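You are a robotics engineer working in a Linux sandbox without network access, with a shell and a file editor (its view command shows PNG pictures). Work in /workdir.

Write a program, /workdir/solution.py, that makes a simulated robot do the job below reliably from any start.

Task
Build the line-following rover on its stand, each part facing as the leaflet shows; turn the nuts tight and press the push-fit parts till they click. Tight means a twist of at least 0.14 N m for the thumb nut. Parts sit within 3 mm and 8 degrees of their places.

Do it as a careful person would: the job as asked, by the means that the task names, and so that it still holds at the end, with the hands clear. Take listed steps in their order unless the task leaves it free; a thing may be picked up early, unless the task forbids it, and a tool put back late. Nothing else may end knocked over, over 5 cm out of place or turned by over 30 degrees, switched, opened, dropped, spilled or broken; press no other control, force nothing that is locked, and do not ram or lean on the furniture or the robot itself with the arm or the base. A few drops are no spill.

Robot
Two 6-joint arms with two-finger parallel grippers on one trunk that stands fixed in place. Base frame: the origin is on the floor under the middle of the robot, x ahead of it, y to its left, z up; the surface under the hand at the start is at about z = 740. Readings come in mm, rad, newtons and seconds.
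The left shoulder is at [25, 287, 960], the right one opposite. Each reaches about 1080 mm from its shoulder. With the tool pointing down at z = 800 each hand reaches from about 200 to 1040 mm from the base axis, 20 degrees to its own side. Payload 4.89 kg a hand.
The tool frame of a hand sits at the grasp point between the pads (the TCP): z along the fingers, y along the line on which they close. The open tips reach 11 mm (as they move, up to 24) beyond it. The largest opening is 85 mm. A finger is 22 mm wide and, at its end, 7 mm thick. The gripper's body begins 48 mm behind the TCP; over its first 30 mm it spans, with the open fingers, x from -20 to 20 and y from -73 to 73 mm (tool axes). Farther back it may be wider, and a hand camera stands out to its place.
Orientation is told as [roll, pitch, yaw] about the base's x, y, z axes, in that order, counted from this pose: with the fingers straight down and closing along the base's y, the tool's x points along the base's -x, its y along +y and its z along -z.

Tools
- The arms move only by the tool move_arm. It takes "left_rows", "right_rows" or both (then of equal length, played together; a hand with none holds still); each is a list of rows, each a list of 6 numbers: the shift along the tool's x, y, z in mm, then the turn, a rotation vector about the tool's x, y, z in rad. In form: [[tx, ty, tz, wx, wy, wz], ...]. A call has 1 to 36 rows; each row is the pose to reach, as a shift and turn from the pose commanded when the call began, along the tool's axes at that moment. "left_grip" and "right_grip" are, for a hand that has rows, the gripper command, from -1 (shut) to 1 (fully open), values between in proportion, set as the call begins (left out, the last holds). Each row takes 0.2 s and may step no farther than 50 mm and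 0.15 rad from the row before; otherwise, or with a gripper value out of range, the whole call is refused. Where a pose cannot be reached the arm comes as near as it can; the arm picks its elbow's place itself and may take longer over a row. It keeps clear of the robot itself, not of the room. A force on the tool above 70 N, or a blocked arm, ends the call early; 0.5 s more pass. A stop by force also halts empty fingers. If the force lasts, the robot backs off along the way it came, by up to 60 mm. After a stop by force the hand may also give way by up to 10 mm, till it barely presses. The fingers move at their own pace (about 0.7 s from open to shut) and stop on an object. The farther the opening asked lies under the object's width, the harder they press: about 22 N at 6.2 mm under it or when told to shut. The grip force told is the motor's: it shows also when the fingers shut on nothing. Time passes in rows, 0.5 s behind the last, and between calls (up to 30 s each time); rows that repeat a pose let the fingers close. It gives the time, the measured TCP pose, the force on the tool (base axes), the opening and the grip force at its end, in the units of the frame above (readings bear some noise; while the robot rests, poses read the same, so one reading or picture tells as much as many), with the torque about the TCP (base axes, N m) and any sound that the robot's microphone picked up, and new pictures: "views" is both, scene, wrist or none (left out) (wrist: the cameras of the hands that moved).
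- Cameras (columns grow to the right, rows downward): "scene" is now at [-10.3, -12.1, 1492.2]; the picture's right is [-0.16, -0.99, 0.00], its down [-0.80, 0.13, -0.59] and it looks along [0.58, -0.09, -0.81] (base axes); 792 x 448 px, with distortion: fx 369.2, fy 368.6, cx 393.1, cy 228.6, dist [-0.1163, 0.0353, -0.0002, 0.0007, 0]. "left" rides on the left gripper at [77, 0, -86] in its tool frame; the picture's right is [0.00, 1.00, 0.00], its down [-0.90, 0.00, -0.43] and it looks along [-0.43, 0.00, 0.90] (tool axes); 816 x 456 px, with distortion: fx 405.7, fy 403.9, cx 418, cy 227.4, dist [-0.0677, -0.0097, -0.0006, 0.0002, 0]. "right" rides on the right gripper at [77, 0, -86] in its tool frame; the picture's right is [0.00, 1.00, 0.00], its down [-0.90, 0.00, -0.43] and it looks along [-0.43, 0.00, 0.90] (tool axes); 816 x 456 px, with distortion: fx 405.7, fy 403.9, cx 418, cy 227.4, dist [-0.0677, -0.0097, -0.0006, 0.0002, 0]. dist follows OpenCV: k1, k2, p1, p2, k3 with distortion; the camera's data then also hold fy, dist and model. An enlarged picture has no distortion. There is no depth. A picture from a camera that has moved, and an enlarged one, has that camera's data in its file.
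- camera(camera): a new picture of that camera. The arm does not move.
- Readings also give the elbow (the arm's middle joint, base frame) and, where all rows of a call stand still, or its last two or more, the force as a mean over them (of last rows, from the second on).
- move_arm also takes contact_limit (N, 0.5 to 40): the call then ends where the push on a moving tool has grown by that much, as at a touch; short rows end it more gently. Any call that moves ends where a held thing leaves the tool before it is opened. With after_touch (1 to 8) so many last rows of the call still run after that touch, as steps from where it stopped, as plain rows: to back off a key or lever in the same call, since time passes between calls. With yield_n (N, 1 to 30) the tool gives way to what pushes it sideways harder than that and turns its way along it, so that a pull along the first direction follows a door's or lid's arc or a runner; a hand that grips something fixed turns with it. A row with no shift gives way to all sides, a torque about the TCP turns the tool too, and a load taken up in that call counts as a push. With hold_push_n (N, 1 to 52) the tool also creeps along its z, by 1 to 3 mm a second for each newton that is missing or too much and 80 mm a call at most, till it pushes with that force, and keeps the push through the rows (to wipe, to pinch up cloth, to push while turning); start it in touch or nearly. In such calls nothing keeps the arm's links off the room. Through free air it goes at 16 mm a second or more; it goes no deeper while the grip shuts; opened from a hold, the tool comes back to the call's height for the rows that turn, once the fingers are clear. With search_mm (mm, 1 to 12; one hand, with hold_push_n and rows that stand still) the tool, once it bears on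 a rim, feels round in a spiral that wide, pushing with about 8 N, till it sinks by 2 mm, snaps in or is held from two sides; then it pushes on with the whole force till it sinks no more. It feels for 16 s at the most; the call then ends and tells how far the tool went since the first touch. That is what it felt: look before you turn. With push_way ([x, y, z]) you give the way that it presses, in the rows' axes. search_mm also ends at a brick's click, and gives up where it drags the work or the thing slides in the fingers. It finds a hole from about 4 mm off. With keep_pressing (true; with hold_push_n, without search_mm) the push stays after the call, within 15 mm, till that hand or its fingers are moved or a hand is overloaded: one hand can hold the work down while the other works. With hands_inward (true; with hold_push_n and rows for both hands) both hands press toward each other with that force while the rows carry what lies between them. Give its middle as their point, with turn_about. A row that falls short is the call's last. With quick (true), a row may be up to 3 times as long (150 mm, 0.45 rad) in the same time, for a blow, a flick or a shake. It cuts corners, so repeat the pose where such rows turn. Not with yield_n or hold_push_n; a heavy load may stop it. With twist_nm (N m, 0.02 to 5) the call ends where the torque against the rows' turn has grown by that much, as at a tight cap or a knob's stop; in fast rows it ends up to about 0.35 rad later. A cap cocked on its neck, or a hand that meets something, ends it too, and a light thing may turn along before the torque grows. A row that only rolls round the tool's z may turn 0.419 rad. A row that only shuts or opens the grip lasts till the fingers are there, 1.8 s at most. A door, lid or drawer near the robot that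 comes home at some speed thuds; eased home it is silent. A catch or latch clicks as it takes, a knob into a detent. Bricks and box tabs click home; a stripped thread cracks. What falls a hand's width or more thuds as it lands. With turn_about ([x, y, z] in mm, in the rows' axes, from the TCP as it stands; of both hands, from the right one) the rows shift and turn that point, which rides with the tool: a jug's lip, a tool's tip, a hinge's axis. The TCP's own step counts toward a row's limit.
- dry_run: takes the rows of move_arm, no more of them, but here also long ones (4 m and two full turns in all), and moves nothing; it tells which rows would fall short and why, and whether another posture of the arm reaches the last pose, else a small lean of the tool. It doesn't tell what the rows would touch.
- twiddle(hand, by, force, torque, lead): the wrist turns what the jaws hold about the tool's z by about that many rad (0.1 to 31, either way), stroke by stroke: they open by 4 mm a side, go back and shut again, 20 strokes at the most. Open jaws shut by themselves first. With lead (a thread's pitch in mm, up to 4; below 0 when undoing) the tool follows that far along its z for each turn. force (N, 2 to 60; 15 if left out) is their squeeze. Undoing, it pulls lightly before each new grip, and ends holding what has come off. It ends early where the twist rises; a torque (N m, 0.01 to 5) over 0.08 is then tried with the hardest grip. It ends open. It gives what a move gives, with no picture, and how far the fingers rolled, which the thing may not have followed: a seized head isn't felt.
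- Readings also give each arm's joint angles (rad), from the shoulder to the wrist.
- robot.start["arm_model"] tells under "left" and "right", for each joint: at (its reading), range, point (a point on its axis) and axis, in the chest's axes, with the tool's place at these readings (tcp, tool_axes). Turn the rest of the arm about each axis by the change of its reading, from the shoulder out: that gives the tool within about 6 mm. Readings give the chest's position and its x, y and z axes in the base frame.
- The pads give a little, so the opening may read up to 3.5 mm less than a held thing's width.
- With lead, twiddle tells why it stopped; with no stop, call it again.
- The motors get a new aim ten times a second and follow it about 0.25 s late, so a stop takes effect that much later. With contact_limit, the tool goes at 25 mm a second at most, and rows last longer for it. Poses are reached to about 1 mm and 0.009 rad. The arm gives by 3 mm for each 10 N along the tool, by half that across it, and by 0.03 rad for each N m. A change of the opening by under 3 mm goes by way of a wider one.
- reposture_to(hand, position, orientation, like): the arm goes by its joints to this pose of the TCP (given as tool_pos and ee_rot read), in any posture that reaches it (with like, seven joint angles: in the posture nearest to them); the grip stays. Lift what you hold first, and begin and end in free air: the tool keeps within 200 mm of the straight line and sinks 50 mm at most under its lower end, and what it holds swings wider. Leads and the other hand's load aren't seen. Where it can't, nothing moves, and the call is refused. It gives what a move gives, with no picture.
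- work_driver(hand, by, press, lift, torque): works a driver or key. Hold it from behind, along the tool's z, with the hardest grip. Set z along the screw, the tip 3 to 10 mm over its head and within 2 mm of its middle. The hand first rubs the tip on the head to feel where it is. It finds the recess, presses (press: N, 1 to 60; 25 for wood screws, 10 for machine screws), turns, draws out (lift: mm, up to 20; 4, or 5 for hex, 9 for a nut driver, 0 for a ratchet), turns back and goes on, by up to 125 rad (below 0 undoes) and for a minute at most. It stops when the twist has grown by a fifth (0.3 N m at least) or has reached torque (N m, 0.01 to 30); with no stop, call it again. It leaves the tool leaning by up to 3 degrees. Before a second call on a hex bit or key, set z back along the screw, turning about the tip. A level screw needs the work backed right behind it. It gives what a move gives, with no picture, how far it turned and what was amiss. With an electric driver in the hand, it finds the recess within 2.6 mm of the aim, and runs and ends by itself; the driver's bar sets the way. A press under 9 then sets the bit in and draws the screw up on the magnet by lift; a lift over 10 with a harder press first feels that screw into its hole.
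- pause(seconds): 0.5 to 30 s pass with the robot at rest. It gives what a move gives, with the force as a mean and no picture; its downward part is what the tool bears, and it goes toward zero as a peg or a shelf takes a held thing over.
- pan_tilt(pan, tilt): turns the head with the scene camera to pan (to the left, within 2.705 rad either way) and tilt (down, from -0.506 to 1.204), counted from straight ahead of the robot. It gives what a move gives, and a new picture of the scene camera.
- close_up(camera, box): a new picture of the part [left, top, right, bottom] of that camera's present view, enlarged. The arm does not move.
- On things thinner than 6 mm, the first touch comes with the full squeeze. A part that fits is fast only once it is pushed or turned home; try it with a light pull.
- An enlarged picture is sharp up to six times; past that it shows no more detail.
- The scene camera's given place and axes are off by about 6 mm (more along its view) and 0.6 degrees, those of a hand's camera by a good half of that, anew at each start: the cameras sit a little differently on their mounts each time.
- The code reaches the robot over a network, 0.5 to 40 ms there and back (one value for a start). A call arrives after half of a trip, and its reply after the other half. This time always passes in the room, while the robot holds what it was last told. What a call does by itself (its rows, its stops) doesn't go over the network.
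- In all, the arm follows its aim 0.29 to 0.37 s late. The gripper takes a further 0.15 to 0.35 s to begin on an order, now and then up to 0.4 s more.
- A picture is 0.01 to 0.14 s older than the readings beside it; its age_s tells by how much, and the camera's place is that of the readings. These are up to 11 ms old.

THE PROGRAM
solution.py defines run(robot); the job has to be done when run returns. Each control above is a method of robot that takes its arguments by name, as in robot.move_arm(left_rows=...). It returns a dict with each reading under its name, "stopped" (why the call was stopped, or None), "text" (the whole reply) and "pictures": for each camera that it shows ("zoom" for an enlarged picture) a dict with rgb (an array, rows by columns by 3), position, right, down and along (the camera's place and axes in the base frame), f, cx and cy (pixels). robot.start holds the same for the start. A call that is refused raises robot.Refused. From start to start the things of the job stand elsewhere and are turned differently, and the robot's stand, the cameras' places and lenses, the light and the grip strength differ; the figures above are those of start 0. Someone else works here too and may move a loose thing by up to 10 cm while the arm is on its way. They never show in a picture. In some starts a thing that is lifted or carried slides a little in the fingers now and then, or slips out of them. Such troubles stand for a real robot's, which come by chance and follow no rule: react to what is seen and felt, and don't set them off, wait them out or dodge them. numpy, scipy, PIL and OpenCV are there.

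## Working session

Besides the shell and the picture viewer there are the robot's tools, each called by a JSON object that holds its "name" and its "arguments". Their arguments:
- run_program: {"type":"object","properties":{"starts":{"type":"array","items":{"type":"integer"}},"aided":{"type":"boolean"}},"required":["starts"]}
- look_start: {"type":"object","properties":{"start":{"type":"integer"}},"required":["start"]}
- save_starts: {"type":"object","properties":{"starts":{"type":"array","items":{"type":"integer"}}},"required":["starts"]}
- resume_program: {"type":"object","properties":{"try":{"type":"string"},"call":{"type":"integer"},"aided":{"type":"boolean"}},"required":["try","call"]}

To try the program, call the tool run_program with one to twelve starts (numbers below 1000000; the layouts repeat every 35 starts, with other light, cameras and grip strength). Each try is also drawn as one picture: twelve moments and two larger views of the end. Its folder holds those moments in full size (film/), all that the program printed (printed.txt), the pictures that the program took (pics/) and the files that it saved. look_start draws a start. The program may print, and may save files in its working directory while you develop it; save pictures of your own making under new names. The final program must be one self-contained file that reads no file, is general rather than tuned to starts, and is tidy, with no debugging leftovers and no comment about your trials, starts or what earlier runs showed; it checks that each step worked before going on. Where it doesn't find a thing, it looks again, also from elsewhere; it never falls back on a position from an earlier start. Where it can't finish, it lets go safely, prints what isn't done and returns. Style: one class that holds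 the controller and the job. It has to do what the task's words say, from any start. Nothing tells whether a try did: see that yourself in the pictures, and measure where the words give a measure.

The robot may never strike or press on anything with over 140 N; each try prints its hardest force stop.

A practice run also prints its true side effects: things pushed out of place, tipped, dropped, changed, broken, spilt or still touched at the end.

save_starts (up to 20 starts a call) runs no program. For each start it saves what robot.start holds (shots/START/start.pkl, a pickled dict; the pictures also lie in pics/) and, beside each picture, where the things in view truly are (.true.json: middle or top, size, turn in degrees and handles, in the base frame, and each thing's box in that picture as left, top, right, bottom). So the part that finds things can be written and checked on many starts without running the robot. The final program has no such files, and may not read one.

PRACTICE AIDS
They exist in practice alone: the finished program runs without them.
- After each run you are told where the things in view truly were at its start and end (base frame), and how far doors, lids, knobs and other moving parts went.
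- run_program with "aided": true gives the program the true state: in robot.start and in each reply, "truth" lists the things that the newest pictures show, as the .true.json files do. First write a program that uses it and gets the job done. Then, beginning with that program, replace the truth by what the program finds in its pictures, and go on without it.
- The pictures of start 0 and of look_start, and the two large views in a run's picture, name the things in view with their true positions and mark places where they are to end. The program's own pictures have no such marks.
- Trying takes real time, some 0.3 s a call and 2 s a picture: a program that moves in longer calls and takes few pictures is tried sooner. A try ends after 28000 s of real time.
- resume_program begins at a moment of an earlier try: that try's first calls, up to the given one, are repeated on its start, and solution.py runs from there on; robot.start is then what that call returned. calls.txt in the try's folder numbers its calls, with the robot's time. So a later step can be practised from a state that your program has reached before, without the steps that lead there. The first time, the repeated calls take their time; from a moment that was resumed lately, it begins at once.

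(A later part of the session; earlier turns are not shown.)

```bash
cd /workdir && cat src/a_geom.py src/b_shape.py src/c_parts.py
```

```text
"""Builds the line-following rover on its stand, step by step as the leaflet shows.

Lengths are in mm and angles in rad; a pose is a 4x4 matrix. The parts are found by
fitting their shapes to pictures, and seated by feel.
"""
import itertools
from types import SimpleNamespace as Record

import cv2
import numpy as np
from numpy.linalg import inv as inverse
from scipy.ndimage import minimum_filter1d
from scipy.spatial import cKDTree
from scipy.spatial.transform import Rotation

X, Y, Z = np.eye(3)


# ---------------------------------------------------------------- poses

def unit(v):
    v = np.asarray(v, float)
    return v / np.maximum(np.linalg.norm(v, axis=-1, keepdims=True), 1e-12)


def turn(vector):
    return Rotation.from_rotvec(vector).as_matrix()


def turn_vector(matrix):
    return Rotation.from_matrix(matrix).as_rotvec()


def pose(place=(0, 0, 0), axes=np.eye(3)):
    matrix = np.eye(4)
    matrix[:3, :3], matrix[:3, 3] = axes, place
    return matrix


def apply(matrix, points):
    return np.asarray(points, float) @ matrix[:3, :3].T + matrix[:3, 3]


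def shifted(matrix, shift):
    return pose(matrix[:3, 3] + shift, matrix[:3, :3])


def between(a, b):
    """The smallest turn that takes direction a to direction b."""
    a, b = unit(a), unit(b)
    axis = np.cross(a, b)
    if np.linalg.norm(axis) < 1e-6 and a @ b < 0:
        return turn(np.pi * unit(np.cross(a, X if abs(a[0]) < 0.9 else Y)))
    return turn(unit(axis) * np.arctan2(np.linalg.norm(axis), a @ b))


def gap(a, b):
    """Distance and angle between two poses."""
    return np.linalg.norm(a[:3, 3] - b[:3, 3]), np.linalg.norm(turn_vector(a[:3, :3].T @ b[:3, :3]))


def downward(yaw=0.0, lean=0.0):
    """Tool axes with the fingers down; a positive lean turns the hand camera toward the vertical."""
    return turn(Z * yaw) @ turn(Y * lean) @ np.diag([-1.0, 1.0, -1.0])


# ---------------------------------------------------------------- shapes

COLOURS = ['any', 'red', 'blue', 'green', 'purple', 'orange', 'amber', 'yellow', 'teal', 'white', 'black', 'metal',
           'brass', 'wood', 'table']
COLOUR = {name: i for i, name in enumerate(COLOURS)}


def box(colour, centre, size, rounding=0.0):
    return Record(colour=COLOUR[colour], centre=np.array(centre, float), half=np.array(size, float) / 2, axis=None,
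                  rounding=rounding)


def rod(colour, centre, axis, diameter, length, rounding=0.0):
    half = np.full(3, diameter / 2)
    half[axis] = length / 2
    return Record(colour=COLOUR[colour], centre=np.array(centre, float), half=half, axis=axis, rounding=rounding)


def frame(colour, centre, size, wall):
    """The four walls of a socket."""
    (x, y, z), (a, b, h) = centre, size
    return ([box(colour, (x, y + s * (b - wall) / 2, z), (a, wall, h)) for s in (1, -1)]
            + [box(colour, (x + s * (a - wall) / 2, y, z), (wall, b, h)) for s in (1, -1)])


def edges_of(solid, spacing):
    """Rows of (point, tangent, the two faces' normals, rounding) along a solid's edges; a rod's side has no faces."""
    rows, axes, r = [], np.eye(3), solid.rounding
    flat = int(np.argmin(solid.half)) if solid.half.min() < 0.2 else None

    def along(k):
        n = max(2, int(2 * solid.half[k] / spacing + 0.5))
        return ((np.arange(n) + 0.5) / n * 2 - 1) * (solid.half[k] - r)

    if solid.axis is None:
        for k, a, b in itertools.product(range(3), (1, -1), (1, -1)):
            i, j = (k + 1) % 3, (k + 2) % 3
            if k == flat or (i == flat and a < 0) or (j == flat and b < 0):
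                continue
            n1, n2 = a * axes[i], b * axes[j]
            core = solid.centre + n1 * (solid.half[i] - r) + n2 * (solid.half[j] - r)
            rows += [np.r_[core + t * axes[k], axes[k], n1, n2, r] for t in along(k)]
        return rows
    k, i, j = solid.axis, (solid.axis + 1) % 3, (solid.axis + 2) % 3
    n = max(12, 4 * int(np.pi * solid.half[i] / spacing / 2 + 0.5))
    for end, angle in itertools.product((1,) if flat == k else (1, -1), (np.arange(n) + 0.5) * 2 * np.pi / n):
        out = np.cos(angle) * axes[i] + np.sin(angle) * axes[j]
        core = solid.centre + end * axes[k] * (solid.half[k] - r) + out * (solid.half[i] - r)
        rows.append(np.r_[core, np.cross(axes[k], out), end * axes[k], out, r])
    if flat != k:
        rows += [np.r_[solid.centre + t * axes[k], s * axes[k], np.zeros(6), solid.half[i]]
                 for s in (1, -1) for t in along(k)]
    return rows


def shape(solids, spacing=2.0):
    """A body made of axis-aligned boxes and rods."""
    edges = [edges_of(solid, spacing) for solid in solids]
    centre, half = np.array([s.centre for s in solids]), np.array([s.half for s in solids])
    low, high = (centre - half).min(0), (centre + half).max(0)
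    return Record(solids=solids, spacing=spacing, skin=skin(solids, 1.5 * spacing), centre=centre, half=half, colour=np.array([s.colour for s in solids]),
                  edges=np.concatenate(edges), owner=np.repeat(np.arange(len(solids)), [len(e) for e in edges]),
                  low=low, high=high, corners=np.array(list(itertools.product(*zip(low, high)))))


def cast(body, origin, rays):
    """For each solid of the body and each ray, how far along the ray it is met (inf if not)."""
    rays = np.where(np.abs(rays) < 1e-9, 1e-9, rays).T
    origin = np.reshape(np.transpose(origin), (3, -1))
    slope = 1 / rays
    depth = np.empty((len(body.solids), rays.shape[1]))
    for n, solid in enumerate(body.solids):
        start = origin - solid.centre[:, None]
        if solid.axis is None:
            middle, reach = -start * slope, solid.half[:, None] * np.abs(slope)
            near, far = (middle - reach).max(0), (middle + reach).min(0)
        else:
            k, i, j = solid.axis, (solid.axis + 1) % 3, (solid.axis + 2) % 3
            a, b = rays[i] ** 2 + rays[j] ** 2, start[i] * rays[i] + start[j] * rays[j]
            square = b * b - a * (start[i] ** 2 + start[j] ** 2 - solid.half[i] ** 2)
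            root = np.sign(square) * np.sqrt(np.abs(square))
            middle, reach = -start[k] * slope[k], solid.half[k] * np.abs(slope[k])
            near, far = np.maximum((-b - root) / a, middle - reach), np.minimum((root - b) / a, middle + reach)
        depth[n] = np.where((near <= far) & (far > 0), near, np.inf)
    return depth


def outline(body, eye):
    """The edge points of a body that show from the eye, with outward directions and the colours on either side."""
    core, tangent, n1, n2, r = np.split(body.edges, [3, 6, 9, 12], axis=1)
    sight = unit(core - eye)
    facing1, facing2 = (n1 * sight).sum(1), (n2 * sight).sum(1)
    side = ~n1.any(1)
    crease = (facing1 < 0) & (facing2 < 0)
    out = unit(np.cross(tangent, sight))
    out *= np.where(((n1 + n2) * out).sum(1) < 0, -1, 1)[:, None]
    thin = body.half[body.owner].min(1) < 0.2
    out = np.where((thin & crease)[:, None], out * np.sign((np.where(
        body.half[body.owner].argmin(1)[:, None] == np.abs(n1).argmax(1)[:, None], n2, n1) * out).sum(1))[:, None], out)
    points = core + r * np.where(crease[:, None], (n1 + n2) * np.sqrt(0.5), out)
    crease &= ~thin
    index = np.nonzero(side | (facing1 < 0) | (facing2 < 0))[0]
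    offset = points[index] + 0.3 * out[index] * ~crease[index, None] - eye
    depth = cast(body, eye, unit(offset))
    depth[body.owner[index], np.arange(len(index))] = np.inf
    nearest, far = depth.min(0), np.linalg.norm(offset, axis=1)
    inner = body.colour[body.owner[index]]
    outer = np.where(crease[index], inner, np.where(np.isinf(nearest), 0, body.colour[depth.argmin(0)]))
    keep = (nearest > far - 0.6) & ((inner != outer) | (crease[index] & (nearest > far + 0.3)))
    index = index[keep]
    return Record(index=index, points=points[index], out=out[index], inner=inner[keep], outer=outer[keep],
                  crease=crease[index])


def skin(solids, spacing):
    """Points all over the surfaces of some solids."""
    points = []
    for solid in solids:
        lines = [np.linspace(-1, 1, int(2 * h / spacing) + 2) for h in solid.half]
        faces = [np.stack(np.meshgrid(*[[-1, 1] if i == k else line for i, line in enumerate(lines)]), -1).reshape(-1, 3)
                 for k in range(3)]
        grid = np.concatenate(faces)
        if solid.axis is not None:
            across = np.arange(3) != solid.axis
            grid[:, across] = unit(grid[:, across]) * np.abs(grid[:, across]).max(1, keepdims=True)
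        points.append(solid.centre + grid * solid.half)
    return np.concatenate(points)


def distance(solids, points):
    """How far each point lies outside the solids; inside it is negative."""
    nearest = np.full(len(points), np.inf)
    for solid in solids:
        offset = np.abs(points - solid.centre).T
        beyond = offset - solid.half[:, None]
        if solid.axis is not None:
            i, j = (solid.axis + 1) % 3, (solid.axis + 2) % 3
            beyond = np.stack([beyond[solid.axis], np.hypot(offset[i], offset[j]) - solid.half[i]])
        nearest = np.minimum(nearest, np.sqrt((np.maximum(beyond, 0) ** 2).sum(0)) + np.minimum(beyond.max(0), 0))
    return nearest


def moved(solids, place):
    """The same solids at a pose whose axes are square to theirs."""
    swap = np.abs(np.round(place[:3, :3]))
    return [Record(colour=s.colour, centre=apply(place, s.centre), half=swap @ s.half, rounding=s.rounding,
                   axis=None if s.axis is None else int(swap[:, s.axis].argmax())) for s in solids]



# ---------------------------------------------------------------- the kit
# Every part is described as it sits on the finished rover: x to the back, y to the left, z up.

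UP, ALL_WAYS = [Z], [Z, -Z, X, -X, Y, -Y]
HALF_TURN = {name: pose(axes=turn(np.pi * axis)) for name, axis in zip('xyz', (X, Y, Z))}


def hold(centre, across, width, face, depth, aside=np.zeros(3)):
    """A way to grip: its middle, the line of closing, the width and the size of the face that the pads may touch.

    The fingers point at a spot `aside` from the middle, and at best their tips go `depth` past it.
    """
    lines = [np.linspace(-size / 2, size / 2, 11 if size else 1) for size in face]
    return Record(centre=centre + aside, across=across, width=width, depth=depth,
                  touch=np.array(list(itertools.product(*lines))) - aside)


def kind(name, solids, rests, holds=(), colour='any', spin=None, flip=None, engage=0.0, push=0.0, lean=0.55,
         spacing=2.0):
    """A sort of thing.

    It may rest with any of `rests` pointing up, looks the same when turned about axis `spin` or by half a turn
    about axis `flip`, first meets its seat `engage` short of home, and goes home with a force of `push` while the
    gripper leans by `lean` at most.
    """
    bulk = max(solids, key=lambda solid: solid.half.prod())
    return Record(name=name, body=shape(solids, spacing), core=0.7 * skin([bulk], 2 * spacing) + 0.3 * bulk.centre,
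                  rests=[unit(up) for up in rests], holds=holds, colour=COLOUR[colour], spin=spin,
                  flips=[pose()] + ([HALF_TURN[flip]] if flip else []), engage=engage, push=push, lean=lean)


def motor(colour, side):
    solids = [box(colour, (-6, 0, 0), (43.6, 21.6, 22.1), 1), box('metal', (21.8, 0, 0), (12, 21.4, 22.2), 1.3),
              box('white', (-6.1, 0, 11.1), (36.1, 13, 0.1)), rod('brass', (11.9, side * 13.5, 0), 1, 8.8, 5.4),
              rod('metal', (11.9, side * 19.8, 0), 1, 4.95, 18, 0.5)]
    holds = [hold((x, 0, 0), Y, 21.6, (22, 0, 19), 2) for x in (-7.5, -15)]
    holds += [hold((-7.5, 0, 0), Z, 22, (22, 18, 0), 2), hold((0, 0, 0), X, 55.6, (0, 18, 19), 2)]
    return kind(colour + ' motor', solids, [Z, -Z, X, -X, side * Y, (0.4, -side * 0.9, 0)], holds, colour,
                engage=5, push=22)


RED_MOTOR, BLUE_MOTOR = motor('red', 1), motor('blue', -1)
WHEEL = kind('wheel', [rod('black', (0, 0, 0), 1, 56.2, 18, 3.2), rod('yellow', (0, 9, 0), 1, 44.1, 0.1),
                       rod('yellow', (0, -9, 0), 1, 44.1, 0.1), rod('yellow', (0, 8, 0), 1, 14, 6),
                       rod('black', (0, 11, 0), 1, 5.6, 0.1)],
             [Z, Y, -Y], [hold((0, y, 0), X, 56, (0, 8, 0), 6) for y in (-3, 3)], 'yellow',
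             spin=1, engage=12.6, push=4.5)
CELL = kind('cell', [rod('purple', (6.25, 0, 0), 0, 17.95, 52.5, 1.4), rod('red', (-25.75, 0, 0), 0, 17.95, 11.5, 1.4),
                     rod('metal', (32.5, 0, 0), 0, 13.8, 0.1), rod('metal', (-31.8, 0, 0), 0, 6, 0.6)],
            [Z, X, -X], [hold((x, 0, 0), Y, 18, (30, 0, 0), 4.5) for x in (0, 12, -12)], 'purple',
            spin=0, engage=14, push=27)
SENSOR = kind('line sensor', [box('green', (0, 0, 0), (22, 16, 20.6), 2.1), rod('white', (0, 0, 10.7), 2, 5.85, 0.8)],
              ALL_WAYS, [hold((0, 0, 0), Y, 16, (18, 0, 17), 1), hold((0, 0, 0), X, 22, (0, 12, 17), 1),
                         hold((0, 0, 0.4), Z, 21, (4, 4, 0), 4)],
              'green', flip='z', engage=6, push=22)
SPACER = kind('spacer', [rod('white', (0, 0, 0), 2, 12, 29.7), rod('any', (0, 0, 14.85), 2, 5.65, 0.1),
                         rod('any', (0, 0, -14.85), 2, 5.65, 0.1)],
              [Z, X], [hold((0, 0, 5), Y, 12, (0, 0, 18), 4), hold((0, 0, -2), Y, 12, (0, 0, 24), 2)], 'white',
              spin=2, flip='x', engage=45, spacing=1.5)
DECK = kind('deck', [box('orange', (0, 0, -2), (99.8, 115.7, 4))]
            + frame('black', (20, 0, 2.95), (46.8, 56.7, 5.9), 2.5) + frame('black', (-36, 0, 5.9), (14.5, 24.7, 11.8), 2.4)
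            + [rod('any', (x, side * y, 0), 2, 5.8, 0.1) for x, y in ((-38, 44), (38, 49)) for side in (1, -1)],
            UP, [hold((20, 0, 3), Y, 57, (40, 0, 6), 2), hold((-36, 0, 6), Y, 25, (14, 0, 12), 4),
                 hold((20, 0, 3), X, 47, (0, 40, 6), 2), hold((-36, 0, 6), X, 15, (0, 24, 12), 4)], 'orange',
            engage=15, spacing=3.0)
NUT = kind('thumb nut', [rod('brass', (0, 0, 1.8), 2, 19.1, 9), rod('brass', (0, 0, -4.5), 2, 10.7, 3.6),
                         rod('any', (0, 0, 6.3), 2, 5.7, 0.1), rod('any', (0, 0, -6.3), 2, 5.7, 0.1)],
           [Z, -Z, X, (0.65, 0, 0.76)],
           [hold((0, 0, 1.8), Y, 21, (0, 0, 9), 0.5), hold((0, 0, 1.8), Y, 21, (0, 0, 9), 6, -9 * Z)],
           'brass', spin=2, engage=11, lean=0.05, spacing=1.5)
CONTROLLER = kind('controller', [box('teal', (0, 0, 0), (39.9, 49.7, 19.4), 2.2), box('white', (7, 0, 9.7), (13, 34, 0.1)),
                                 rod('green', (-11, 0, 10.2), 2, 7.7, 1)],
                  ALL_WAYS, [hold((0, 0, 0), Y, 50, (36, 0, 15), 1), hold((0, 0, 0), X, 40, (0, 46, 15), 1),
                             hold((0, 0, 0), Z, 19, (36, 46, 0), 1)], 'teal', engage=6, push=22)
SONAR = kind('sonar', [box('blue', (0, 0, 0), (12, 44, 25.2), 2), box('black', (0, 0, -18.7), (7.5, 17.8, 12.3), 0.6)]
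             + [rod('metal', (-9.75, y, -0.15), 0, 16, 7.5, 0.5) for y in (12, -12)]
             + [rod('black', (-13.5, y, -0.15), 0, 12.2, 0.1) for y in (12, -12)],
             ALL_WAYS, [hold((0, 0, 0), Y, 44, (10, 0, 22), 3), hold((-3.75, 0, 0), X, 19.5, (0, 22, 8), 4)],
             'blue', engage=12, push=22, lean=0.85)
MAST = kind('mast', [rod('metal', (0, 0, -33.5), 2, 8, 13, 0.6), rod('black', (0, 0, -3.7), 2, 13.6, 46.6, 0.8),
                     rod('amber', (0, 0, 27.2), 2, 21.8, 15.2, 0.7), rod('amber', (0, 0, 34.5), 2, 17.9, 11.5, 2.8)],
            [Z, (1, 0, -0.11)], [hold((0, 0, 27), Y, 22, (0, 0, 14), 6), hold((0, 0, 3), Y, 14, (0, 0, 24), 4)],
            'amber', spin=2, engage=12.5, push=22, lean=1.1)
SHINY = SPACER, NUT  # these take on the colours of what is near them

STUDS = [(-53, 44), (-53, -44), (23, 49), (23, -49)]
CHASSIS = kind('chassis', [box('metal', (0, 0, -1.5), (199.6, 115.4, 3)), rod('black', (80.1, 0, 6.3), 2, 15.6, 12.6),
                           rod('any', (80.1, 0, 12.6), 2, 8.6, 0.1), box('black', (-7, 0, 1), (72.5, 59.6, 2))]
               + [box('black', (x, 0, 7.85), (2.7, 59.6, 15.7)) for x in (-41.9, 27.9)]
               + [rod('metal', (x, y, 22.4), 2, 4.8, 44.8, 0.5) for x, y in STUDS]
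               + [solid for side, colour in ((1, 'red'), (-1, 'blue')) for solid in
                  frame('black', (67.1, side * 43, 2.45), (62.8, 28.7, 4.9), 2.7)
                  + frame('black', (-83.1, side * 26, 2.95), (28.8, 22.8, 5.9), 2.7)
                  + [box(colour, (67.1, side * 43, 0.1), (53.8, 19.8, 0.1)), box('red', (-30.8, side * 17, 2.1), (12.3, 12.3, 0.1))]
                  + [box('black', (x, side * y, 5.6), (9.4, 2.65, 11.2)) for x in (-31, 17) for y in (6.1, 27.9)]],
               UP, colour='black', spacing=3.0)
STAND = kind('stand', [box('any', (0, 0, -30.5), (219, 150, 3)), box('any', (93, 0, -14.5), (23, 60, 29))]
             + [box('any', (x, side * y, -14.5), (23, 23, 29)) for x, y in ((-93, 38), (-17, 51)) for side in (1, -1)],
             UP, spacing=3.0)
TABLE_BELOW_CHASSIS = 32.0


def board(side, fixtures):
    cradle = [box('wood', (55, -side * 89 + y, 4), (50, 3, 8)) for y in (13, -13)]
    return kind('board', [box('wood', (0, 0, -4), (220, 260, 8))] + cradle + fixtures, UP, colour='wood', spacing=3.0)


BOARDS = {1: board(1, [rod('wood', (63, y, 5), 2, 4.5, 10) for y in (-26, 16, 58, 100)]
                   + [box('wood', (-52, y, 2), (40, 3, 4)) for y in (-25, -6, 30, 49)]),
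          -1: board(-1, [rod('wood', (-7, -51, 6), 2, 19, 12), rod('any', (-7, -51, 12), 2, 9, 0.1),
                         box('wood', (-75, -51, 4), (15, 25, 8))])}
DECK_REST = kind('deck rest', [box('wood', (0, y, 0), (89.5, 9.6, 11.6)) for y in (30, -30)]
                 + [box('wood', (0, 0, -3.6), (11.6, 50.4, 4.4))], UP, colour='wood', flip='z', spacing=3.0)
LEAFLET = kind('leaflet', [box('white', (1.5, 0, 0), (3, 420, 297))], [(-0.5, 0, 0.866)], colour='white', spacing=4.0)


def seat(part, place, axes=np.eye(3), way=-Z, on='chassis'):
    """Where a part belongs on the chassis or on the deck, and the way it goes in."""
    return Record(kind=part, pose=pose(place, axes), way=way, on=on)


STEPS = ([seat(RED_MOTOR, (67.1, 43, 11.2)), seat(BLUE_MOTOR, (67.1, -43, 11.2)),
          seat(WHEEL, (79, 70.2, 11.2), turn(np.pi * Z), -Y), seat(WHEEL, (79, -70.2, 11.2), way=Y)]
         + [seat(CELL, (-7, y, 11)) for y in (17, -17)] + [seat(SENSOR, (-83.1, y, 10.1)) for y in (26, -26)]
         + [seat(SPACER, (x, y, 15)) for x, y in STUDS] + [seat(DECK, (-15, 0, 34))]
         + [seat(NUT, (x, y, 40.3)) for x, y in STUDS]
         + [seat(CONTROLLER, (20, 0, 9.5), on='deck'), seat(SONAR, (-36, 0, 24.9), on='deck'), seat(MAST, (80.1, 0, 40))])


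def due(part):
    """How many clicks or tight twists it takes to make a part fast."""
    return int(part.push > 0 or part is NUT)


def look_alikes(part, place, step=np.pi / 12):
    """All the poses in which the part is the same as at this one."""
    if part.spin is None:
        return [place @ flip for flip in part.flips]
    axis = np.eye(3)[part.spin]
    level = np.cross(Z, place[:3, part.spin]) @ place[:3, :3]
    if np.linalg.norm(level) > 0.05:
        place = place @ pose(axes=between(part.holds[0].across, level * np.sign(level @ part.holds[0].across + 1e-9)))
    return [place @ pose(axes=turn(axis * angle)) @ flip
            for flip in part.flips for angle in np.arange(0, 2 * np.pi - 1e-6, step)]


def difference(part, a, b):
    """Distance and angle between two poses of a part, its symmetry aside."""
    if part.spin is None:
        return min((gap(a @ flip, b) for flip in part.flips), key=lambda g: g[1])
    along = max((a @ flip)[:3, part.spin] @ b[:3, part.spin] for flip in part.flips)
    return gap(a, b)[0], np.arccos(np.clip(along, -1, 1))


def nearest_alike(part, place, like):
    """The look-alike of a pose that is turned least from another."""
    place = max((place @ flip for flip in part.flips), key=lambda p: -gap(p, like)[1] if part.spin is None
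                else p[:3, part.spin] @ like[:3, part.spin])
    if part.spin is None:
        return place
    return pose(place[:3, 3], between(like[:3, part.spin], place[:3, part.spin]) @ like[:3, :3])


def lowest(body, axes):
    """How far the body reaches below its origin when turned so."""
    return -(body.skin @ axes[2]).min()


def thing(part, place, share=1.0):
    """A thing of some kind at a pose in the room, and the share of evidence that there is for it."""
    return Record(kind=part, body=part.body, pose=place, share=share)


def size_of(body):
    return np.linalg.norm(body.skin, axis=1).max()
```

```bash
cd /workdir && cat src/d_arm.py; cat dev/build.py dev/tail_log.py dev/inject.py
```

```text
# ---------------------------------------------------------------- the arms

SIDE = {'left': 1, 'right': -1}
OPEN = 85.0
HAND_CAMERA = pose((77, 0, -86), np.array([[0, 1, 0], [-0.9026, 0, -0.4305], [-0.4305, 0, 0.9026]]).T)
WRIST_RANGE = 2.95
JOINT_RADIUS = 90.0


def tip(width):
    """How far the finger tips reach past the grasp point at an opening."""
    return np.sqrt(57.13 ** 2 - (37.57 - (OPEN - width) / 2) ** 2) - 32.74


def fingers(inner, outer=None):
    """The room that the fingers take at an opening, or while they move between two."""
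    outer = inner if outer is None else outer
    end, start = tip(inner), tip(outer)

    def pair(half, near, far, top, bottom):
        near, far = inner / 2 + near, outer / 2 + far
        return [box('black', (0, side * (near + far) / 2, (start - top + end - bottom) / 2),
                    (2 * half, far - near, end - bottom - start + top)) for side in (1, -1)]

    return pair(11, 0, 7.5, 38, 0) + pair(7, 7, 14, 42, 6) + pair(19.5, 0, 33, 55, 39)


def gripper(inner, outer):
    """The room that the whole gripper takes."""
    knee = tip(inner) - 52
    return fingers(inner, outer) + [
        box('black', (0, 0, (knee - 95) / 2), (40, 135 + 16 * outer / OPEN, knee + 95)),
        rod('black', (0, 0, -135), 2, 81, 115), box('black', (67, 0, -95.5), (63, 45, 40)),
        box('black', (-44, 0, -99), (27, 39, 47)), rod('black', (0, 0, -245), 2, 130, 125)]


def posture(hand, tool):
    """How the arm stands for a tool pose: the last joint's angle, the reach to spare, and points along the wrist."""
    mirror = np.array([1, -SIDE[hand], 1])
    across, closing, along, place = tool[:3].T * mirror
    shoulder = np.array([60, -420, 960])
    wrist = place - 242 * along - shoulder
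    pan = np.arctan2(wrist[1], wrist[0]) - np.arcsin(134 / max(np.hypot(wrist[0], wrist[1]), 135))
    ahead, aside = np.array([[np.cos(pan), np.sin(pan), 0], [-np.sin(pan), np.cos(pan), 0]])
    link = unit((along @ ahead) * Z - along[2] * ahead)
    forearm_end = wrist - 100 * link - 134 * aside
    reach = np.linalg.norm(forearm_end)
    spare = min(817 - reach, reach - 200, 400 * (0.85 - abs(along @ aside)), 400 * (0.9 - link[2]),
                wrist[0] - 190, 720 - wrist[1])
    joints = forearm_end + np.outer((0, 67, 134), aside)
    return Record(roll=np.arctan2(link @ closing, -link @ across), spare=spare, joints=(joints + shoulder) * mirror)


def reachable(hand, tool, spare=12):
    stance = posture(hand, tool)
    return stance.spare > spare and abs(stance.roll) < WRIST_RANGE and tool[1, 3] * SIDE[hand] > -280


def path(hand, start, end, stride=40.0):
    """Poses along the straight line between two, turning the way that the last joint allows."""
    swing = turn_vector(between(start[:3, 2], end[:3, 2]))
    first, last = posture(hand, start).roll, posture(hand, end).roll

    def at(share):
        tool = pose(start[:3, 3] + share * (end[:3, 3] - start[:3, 3]), turn(share * swing) @ start[:3, :3])
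        return tool @ pose(axes=turn(Z * (first + share * (last - first) - posture(hand, tool).roll)))

    count = int(max(gap(start, end)[0] / stride, abs(last - first) / 0.13, np.linalg.norm(swing) / 0.13)) + 1
    while True:
        poses = [at(share) for share in np.arange(1, count) / count] + [end]
        if count > 100 or all(gap(a, b)[1] < 0.135 for a, b in zip([start] + poses, poses)):
            return poses
        count += 1 + count // 5


def cloud_of(points):
    return cKDTree(points, leafsize=32, balanced_tree=False, compact_nodes=False)


def nearest(solids, place, cloud, most, least=-np.inf):
    """How near a cloud of points comes to some solids at a pose: up to `most`, and only roughly if under `least`."""
    for solid in solids:
        if most < least:
            break
        close = cloud.query_ball_point(apply(place, solid.centre), np.linalg.norm(solid.half) + max(most, 0))
        if close:
            most = min(most, distance([solid], (cloud.data[close] - place[:3, 3]) @ place[:3, :3]).min())
    return most


def clearance(hand, tool, opening, cloud, floor, load=None, most=25, least=-np.inf):
    """How near the arm, with its fingers between two openings and with its load, comes to a cloud or the floor."""
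    solids, joints = gripper(*opening), posture(hand, tool).joints
    bottom = tool[2, 3] + min(s.centre @ tool[2, :3] - s.half @ np.abs(tool[2, :3]) for s in solids)
    most = min(most, bottom - floor, joints[:, 2].min() - JOINT_RADIUS - floor)
    if load:
        place = tool @ load.pose
        most = min(most, apply(place, load.body.corners)[:, 2].min() - floor)
        most = nearest(load.body.solids, place, cloud, most, least)
    most = nearest(solids, tool, cloud, most, least)
    return min(most, cloud.query(joints, distance_upper_bound=JOINT_RADIUS + max(most, 0))[0].min() - JOINT_RADIUS)


def grips(part, awkward):
    """The ways to hold a part that keep the gripper off it, each with the tool's pose in the part's frame and a cost.

    The awkward ones have the part beside the middle of the pads, or pinch it from its ends.
    """
    ways, own, found = list(part.holds), cloud_of(part.body.skin), []
    if awkward and part.spin is not None:
        axis, size = np.eye(3)[part.spin], part.body.high - part.body.low
        ways.append(hold((part.body.high + part.body.low) / 2, axis, size @ axis, 0.55 * size * (1 - axis), 4))
    for (rank, way), sign, angle, less, aside in itertools.product(
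            enumerate(ways), (1, -1), np.arange(24) * np.pi / 12, (0, 1.5, 3, 5, 7, 9), (0, 4, -4, 8, -8)):
        if (aside != 0 or rank == len(part.holds)) != awkward:
            continue
        across, depth = sign * way.across, way.depth - less
        along = turn(across * angle) @ np.roll(way.across, 1)
        axes = np.c_[np.cross(across, along), across, along]
        touch = way.touch @ axes
        bite = np.minimum(depth - touch[:, 2], 11 - np.abs(touch[:, 0] - aside)).max()
        tool = pose(way.centre + axes @ (aside, 0, depth - tip(way.width)), axes)
        if bite >= (2 if awkward else 3) and nearest(gripper(way.width + 2, way.width + 8), tool, own, 1, 0.4) > 0.4:
            cost = 0.3 * rank + 0.15 * less + 0.5 * max(4 - bite, 0) + 0.1 * abs(aside)
            found.append(Record(tool=tool, width=way.width, cost=cost))
    return found


def lean_of(tool):
    """How far the fingers point away from straight down."""
    return np.arccos(np.clip(-tool[..., 2, 2], -1, 1))


def slope_of(tool):
    """How far the line of closing is from level."""
    return np.abs(tool[..., 2, 1])


def cheapest(options, extra, patience=8):
    """The least total and its option among (cost, option) pairs.

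    `extra` is slow, so it is asked only if need be, and only `patience` more times once an option works.
    """
    least, best = np.inf, None
    for cost, option in sorted(options, key=lambda pair: pair[0]):
        patience -= best is not None
        if cost >= least or patience < 0:
            break
        total = cost + extra(option)
        if total < least:
            least, best = total, option
    return least, best
"""build.py [log [RUN STEP [UNTIL]] | devfile ...]: writes solution.py from src plus optional dev tails"""
import glob,sys,json
src=''.join(open(f).read() for f in sorted(glob.glob('/workdir/src/[a-z]_*.py')))
a=sys.argv[1:]; more=[x for x in a if x.startswith('+')]; a=[x for x in a if x not in more]
if a[:1]==['log']:
    src+='\n\n'+open('/workdir/dev/tail_log.py').read()
    if len(a)==2: src+=f'\n_UNTIL={a[1]}\n'
    if len(a)>2:
        run=glob.glob(f'/workdir/runs/{a[1]}*')[0]; S=json.load(open(run+'/states.json'))[a[2]]
        src+=f'\n_RESUME={S!r}\n'; print('resume',run.split('/')[-1],'call',S['call'])
        if len(a)>3: src+=f'_UNTIL={a[3]}\n'
else:
    for f in a: src+='\n\n'+open(f).read()
for f in more: src+='\n\n'+open('/workdir/dev/'+f[1:]+'.py').read()
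compile(src,'solution.py','exec'); open('/workdir/solution.py','w').write(src); print(src.count('\n'),'lines')
import pickle,time,traceback,os,json
_RESUME=None; _UNTIL=99; _SKIP=True; _LIMIT=5400; ATTEMPTS=12
np.set_printoptions(precision=2,suppress=True,linewidth=200)
_B=RoverBuilder; _LOG=[]; _T0=time.time(); _OUT=open('trace.txt','w'); _N=[0]; _CPU={}
def _say(*a): print(f'[{time.time()-_T0:4.0f}s c{_N[0]}]',*a,file=_OUT,flush=True)
def _brief(T): return f"{T[:3,3].round(1)} z{T[:3,2].round(2)} x{T[:3,0].round(2)}"
def _tw(a,b): return (twist_between(a,b)*[1,1,1,57.3,57.3,57.3]).round(2)
def _wrap(name,after=None,before=None):
    f=getattr(_B,name)
    def g(self,*a,**k):
        pre=before(self,*a,**k) if before else None
        t=time.process_time(); r=f(self,*a,**k); _CPU[name]=_CPU.get(name,0)+time.process_time()-t
        if after: after(self,r,pre,*a,**k)
        return r
    setattr(_B,name,g)
def _extra(st): return [l for l in st['text'].split('\n') if not l.startswith(('left','right','chest','head','time','hardest','stops so far'))]
_wrap('picture',lambda s,r,p,*a: setattr(s,'_pic',{**r[0],'rgb':cv2.imencode('.jpg',r[0]['rgb'],[1,97,cv2.IMWRITE_JPEG_SAMPLING_FACTOR,cv2.IMWRITE_JPEG_SAMPLING_FACTOR_444])[1]}))
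def _look(s,v,p,hand,point,radius,screens=()):
    v.n=len(_LOG); _LOG.append(dict(hand=hand,tool=v.tool,width=s.width(hand),pic=s._pic,point=np.array(point),radius=radius,call=_N[0],load=s.load and (s.load.kind.name,s.load.pose.copy()),step=len(STEPS)-len(s.to_do)))
_wrap('look',_look)
_CREEP=[None]; _TRUTH=[]
def _true(p,since=8):
    c=[t for n,t in _TRUTH[-400:] if n>_N[0]-since and 'centre' in t]
    if not c: return ''
    t=min(c[::-1],key=lambda t:np.linalg.norm(np.array(t['centre'])-p)); return f"TRUE {t['name']} d{(np.array(t['centre'])-p).round().astype(int)} tilt {t.get('tilt')}"
def _d(s,hand):
    g=getattr(s,'_goal',None); return (s.tool(hand)-g)[:3,3].round(1) if g is not None else s.tool(hand)[:3,3]
def _play(s,r,p,hand,poses,opening=None,**o):
    x=[('touch' if 'as was asked' in l else l[:130]) for l in _extra(s.state)]
    if _CREEP[0] is not None:
        way=_CREEP[0][0]; _CREEP[0].append(f"{-_d(s,hand)@way:.1f}:{s.resistance(hand,way):.0f}"+(lambda a:'('+','.join(f'{v:.0f}' for v in a)+')' if np.linalg.norm(a)>1.5 else '')(s.force(hand)+way*s.resistance(hand,way))+''.join('!'+l.replace('heard: ','') for l in x))
    elif x: _say('   .',o,'d',_d(s,hand),'F',s.state[hand+'_wrist_force'],'w',s.width(hand),x)
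def _adv0(s,hand,way,length,most): _CREEP[0]=[way]; return _d(s,hand)
def _adv(s,r,p,hand,way,length,most):
    _say('   adv',most,p,' '.join(_CREEP[0][1:]),_d(s,hand),'F',s.state[hand+'_wrist_force'],'w',s.width(hand)); _CREEP[0]=None
_wrap('advance',_adv,_adv0)
_wrap('play',_play)
_wrap('travel',lambda s,r,p,hand,goal,*a,**k: r or _say('  TRAVEL FAILED',hand,_brief(goal),'from',_brief(s.tool(hand))))
_wrap('go_and_look',lambda s,r,p,hand,pt,*a,**k: r or _say('  NO LOOK',hand,pt))
def _surv(s,r,p):
    _say('chassis',_brief(s.chassis),[(h,_tw(HAND_CAMERA,s.mounts[h])) for h in SIDE],'missing',{x.kind.name:s.missing(x.kind) for x in STEPS if s.missing(x.kind)>0},'weak',[(t.kind.name,round(t.share,2)) for t in s.loose if t.share<0.35]); s._survey=[(t.kind.name,t.pose.copy()) for t in s.known()]
_wrap('survey',_surv)
_wrap('find_parts'); _wrap('calibrate'); _wrap('find_furniture'); _wrap('sweep')
def _loc(s,r,p,part):
    vs=getattr(part,'views',[]); f=rate(part.body,part.pose,vs)
    _say(' locate',part.kind.name,r,_brief(part.pose),'moved',np.round(difference(part.kind,p,part.pose),2),'views',[v.n for v in vs],'share',round(f.share,2),_true(part.pose[:3,3]))
    _LOG[-1].setdefault('notes',[]).append(('locate',part.kind.name,part.pose.copy(),[v.n for v in vs],r))
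_wrap('locate',_loc,lambda s,part: part.pose.copy())
_wrap('hunt',lambda s,r,p,part,near: _say(' HUNT',part.name,near,'missing',s.missing(part),[(_brief(t.pose),round(t.share,2),_true(t.pose[:3,3],60)) for t in s.loose if t.kind is part and all(t is not u for u in p)]),lambda s,*a: list(s.loose))
_wrap('follow_up',lambda s,r,p,part,views,area,likely,enough: _say('  follow',len(views),'views',views and (views[0].n,views[-1].n),'doubtful',[(t.pose[:3,3].round(),round(t.share,2)) for t in r],'missing',s.missing(part)))
_wrap('places_for',lambda s,r,p,part,*a: s.done and _say('  places',[x.round().astype(int).tolist() for x in r[:5]]))
_wrap('fill_album',lambda s,r,p: _say(' album',len(s.album),s.album[0].n))
_wrap('draw',None,lambda s,hand,way: (lambda d: np.linalg.norm(d)>2 and _say('  DRAWN ASIDE',d))((s.tool(hand)-s._took)[:3,3]))
_wrap('lift'); _wrap('identify')
def _plan(name):
    def f(s,r,p,part,*a,**k):
        if not r: return _say(' '+name,'NONE')
        t=r.place@r.grip.tool; g=r.goal@r.grip.tool
        _say(' '+name,'AWKWARD' if name=='RELAY' and a[-1] else '',r.hand,'w',r.grip.width,'open',r.opening,'cost',round(r.grip.cost,1),'take z',t[:3,2].round(2),'goal',_brief(g),'spare',round(posture(r.hand,t).spare))
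    return f
_wrap('plan_seating',_plan('plan')); _wrap('plan_relay',_plan('RELAY'))
_wrap('plan_shove',lambda s,r,p,part,*a: _say(' SHOVE',part.kind.name,r and (r.way,r.length,r.push.hand,_brief(r.push.start))))
_wrap('grasp',lambda s,r,p,part,plan: setattr(s,'_took',s.tool(plan.hand)) or _say(' take' if r else ' TAKE FAILED','w',s.width(plan.hand),r and _tw(inverse(plan.grip.tool),s.load.pose),'view',len(_LOG)-1))
def _aim(s,r,p,hand,step,place):
    s._goal=r; _say(' aim held',_tw(p[0],s.load.pose),'base',_tw(p[1],s.bases[step.on].pose),'view',len(_LOG)-1)
    _LOG[-1].setdefault('notes',[]).append(('aim',s.load.kind.name,s.load.pose.copy(),s.bases[step.on].pose.copy()))
_wrap('aim',_aim,lambda s,hand,step,place:(s.load.pose.copy(),s.bases[step.on].pose.copy()))
def _ins(s,r,p,hand,step,place): r or _say(' INSERT FAILED')
_wrap('insert',_ins)
_wrap('tighten',lambda s,r,p,hand,*a: _say(' tighten owed',s.owed,_d(s,hand)))
_wrap('let_go',lambda s,r,p,*a: setattr(s,'_goal',None))
_wrap('put_down',lambda s,r,p,*a: _say(' put down',*[(t.kind.name,_brief(t.pose)) for t in s.loose[-1:]]))
_wrap('lose',lambda s,r,p,*a: _say(' LOST',s.astray[-1].kind.name,_brief(s.astray[-1].pose)))
_rate=rate; _FIT=[None]
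def rate(*a,**k):
    _FIT[0]=_rate(*a,**k); return _FIT[0]
def _trk(s,r,p,base,views,part): s._moved=_tw(p,base.pose)
_wrap('track',_trk,lambda s,base,*a: base.pose.copy())
def _sec(s,r,p,part,step,views,*a):
    f=_FIT[0]; seat=s.bases[step.on].pose@step.pose
    _LOG[-1].setdefault('notes',[]).append(('seated',step.kind.name,s.bases[step.on].pose.copy(),f.pose.copy()))
    _say(' seated' if r else ' NOT SEATED','view',len(_LOG)-1,_tw(seat,nearest_alike(part.kind,f.pose,seat)),'share',round(f.share,2),'owed',s.owed,'base',s._moved)
_wrap('secure',_sec)
def _prod(s,r,p,step,things):
    if r: s._goal=r[1]
    _say(' PROD',step.kind.name,r and (r[0],_brief(r[1])),'share',round(_FIT[0].share,2))
_wrap('plan_prod',_prod)
_wrap('in_the_way',lambda s,r,p,*a: r and _say(' IN THE WAY',[(t.kind.name,t.pose[:3,3].round()) for t in r]))
_KINDS={k.name:k for k in [RED_MOTOR,BLUE_MOTOR,WHEEL,CELL,SENSOR,SPACER,DECK,NUT,CONTROLLER,SONAR,MAST,CHASSIS,STAND,DECK_REST,LEAFLET]}
_KINDS.update({'b1':BOARDS[1],'b-1':BOARDS[-1]}); _NAME={id(k):n for n,k in _KINDS.items()}
_STATES={}
def _pack(t): return (_NAME[id(t.kind)],t.pose.tolist())
def _do(s,step):
    n=len(STEPS)-len(s.to_do); _say('==',n,step.kind.name)
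    _STATES[n]=dict(lens={k:[p['f'],p['cx'],p['cy'],p['rgb'].shape] for k,p in s.robot.start['pictures'].items()},call=_N[0],n=n,table=s.table,mounts={h:m.tolist() for h,m in s.mounts.items()},bases={k:_pack(t) for k,t in s.bases.items()},furniture=[_pack(t) for t in s.furniture],loose=[_pack(t) for t in s.loose])
    json.dump(_STATES,open('states.json','w'))
_wrap('do',None,_do)
def _restore(s,S):
    up=lambda p: thing(_KINDS[p[0]],np.array(p[1]))
    s.table=S['table']; s.mounts={h:np.array(m) for h,m in S['mounts'].items()}; s.bases={k:up(p) for k,p in S['bases'].items()}
    s.furniture=[up(p) for p in S['furniture']]; s.loose=[up(p) for p in S['loose']]; s.to_do=list(STEPS[S['n']:]); s.done=list(STEPS[:S['n']]); _N[0]=S['call']
    for st in STEPS[:S['n']]:
        if st.kind is not DECK:
            base=s.bases[st.on]; base.body=shape(base.body.solids+moved(st.kind.body.solids,st.pose),base.body.spacing)
    s.to_do_all=s.to_do
class _Count:
    def __init__(s,r): s._r=r
    def __getattr__(s,n):
        v=getattr(s._r,n)
        if n=='start' and _RESUME: return {**v,'pictures':{k:dict(f=f,cx=cx,cy=cy,rgb=np.zeros(sh,np.uint8)) for k,(f,cx,cy,sh) in _RESUME['lens'].items()}}
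        if n in('start','Refused'): return v
        def f(*a,**k):
            _N[0]+=1; r=v(*a,**k)
            for t in r.get('truth') or []: _TRUTH.append((_N[0],t))
            if n=='twiddle': _say('   twiddle',r[k['hand']+'_tool_pos'],_extra(r))
            return r
        return f
def _dump(b):
    import resource; _say('mem',resource.getrusage(0).ru_maxrss//1000) if not b.to_do or len(b.to_do)==20 else None
    pickle.dump(dict(log=_LOG,mounts=b.mounts,table=b.table,truth=_TRUTH,things=getattr(b,'_survey',[(t.kind.name,t.pose) for t in b.known()])),open('log.pkl','wb'))
def run(robot):
    b=_B(_Count(robot))
    if _RESUME:
        _restore(b,_RESUME); b.survey=lambda: None
        if 'left_tool_pos' not in b.state: b.state=robot.pause(seconds=0.5)
    _real_do=b.do
    def _dev_do(step):
        if len(STEPS)-len(b.to_do)>=_UNTIL or time.time()-_T0>_LIMIT: return False
        try: ok=_real_do(step)
        except RuntimeError as e:
            if not _SKIP: raise
            _say('ERROR',e); ok=False
        if not ok: _say('STEP FAILED'); print('failed',len(STEPS)-len(b.to_do),step.kind.name)
        _dump(b)
        return ok or (_SKIP and step.kind is not DECK)
    b.do=_dev_do
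    try: b.build()
    except Exception: traceback.print_exc(); traceback.print_exc(file=_OUT)
    _say('cpu',{k:round(v) for k,v in _CPU.items() if v>2})
    _dump(b)
    print('real',round(time.time()-_T0),'s;',{w:n for w in('FAILED','NOT SEATED','HUNT','LOST','pop','thud','RELAY','PROD','ERROR','Traceback','leant','INJECT','AWKWARD','SHOVE','ASIDE') if (n:=open('trace.txt').read().count(w))})
# practice only: opens the fingers during some carries, and skips the tightening
_LIMIT=4800
_rng=np.random.default_rng(); _inj={}; _P=0.55
_travel0=_B.travel; _play0=_B.play; _arm=[False]
def _travel(s,hand,goal,opening=None):
    n=len(s.to_do)
    _arm[0]=s.load is not None and _inj.get(n,0)<1 and _rng.random()<_P
    try: return _travel0(s,hand,goal,opening)
    finally: _arm[0]=False
def _playi(s,hand,poses,opening=None,**o):
    if not _arm[0]: return _play0(s,hand,poses,opening,**o)
    _arm[0]=False; _inj[len(s.to_do)]=1
    k=max(0,int(len(poses)*_rng.random()**0.6)-3)
    if k and not _play0(s,hand,poses[:k]): return False
    w=s.width(hand); _play0(s,hand,(poses[k:]+[poses[-1]]*4)[:4],min(w+9,85))
    _say('  INJECT',s.load.kind.name,_brief(s.tool(hand)@s.load.pose),'rel',(s.tool(hand)@s.load.pose-s.chassis)[:3,3].round())
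    _play0(s,hand,[shifted(s.tool(hand),Z*z) for z in (0,0,15,30,30)],85); _play0(s,hand,[s.tool(hand)],0)
    return False
_B.travel=_travel; _B.play=_playi
def _tight(s,hand,step): s.owed-=1; s._stub=True
_B.tighten=_tight
_secure0=_B.secure
def _secure(s,part,step,views,*a):
    if getattr(s,'_stub',False):
        s._stub=False; return s.accept(part,step,s.seat_of(step))
    return _secure0(s,part,step,views,*a)
_B.secure=_secure
```

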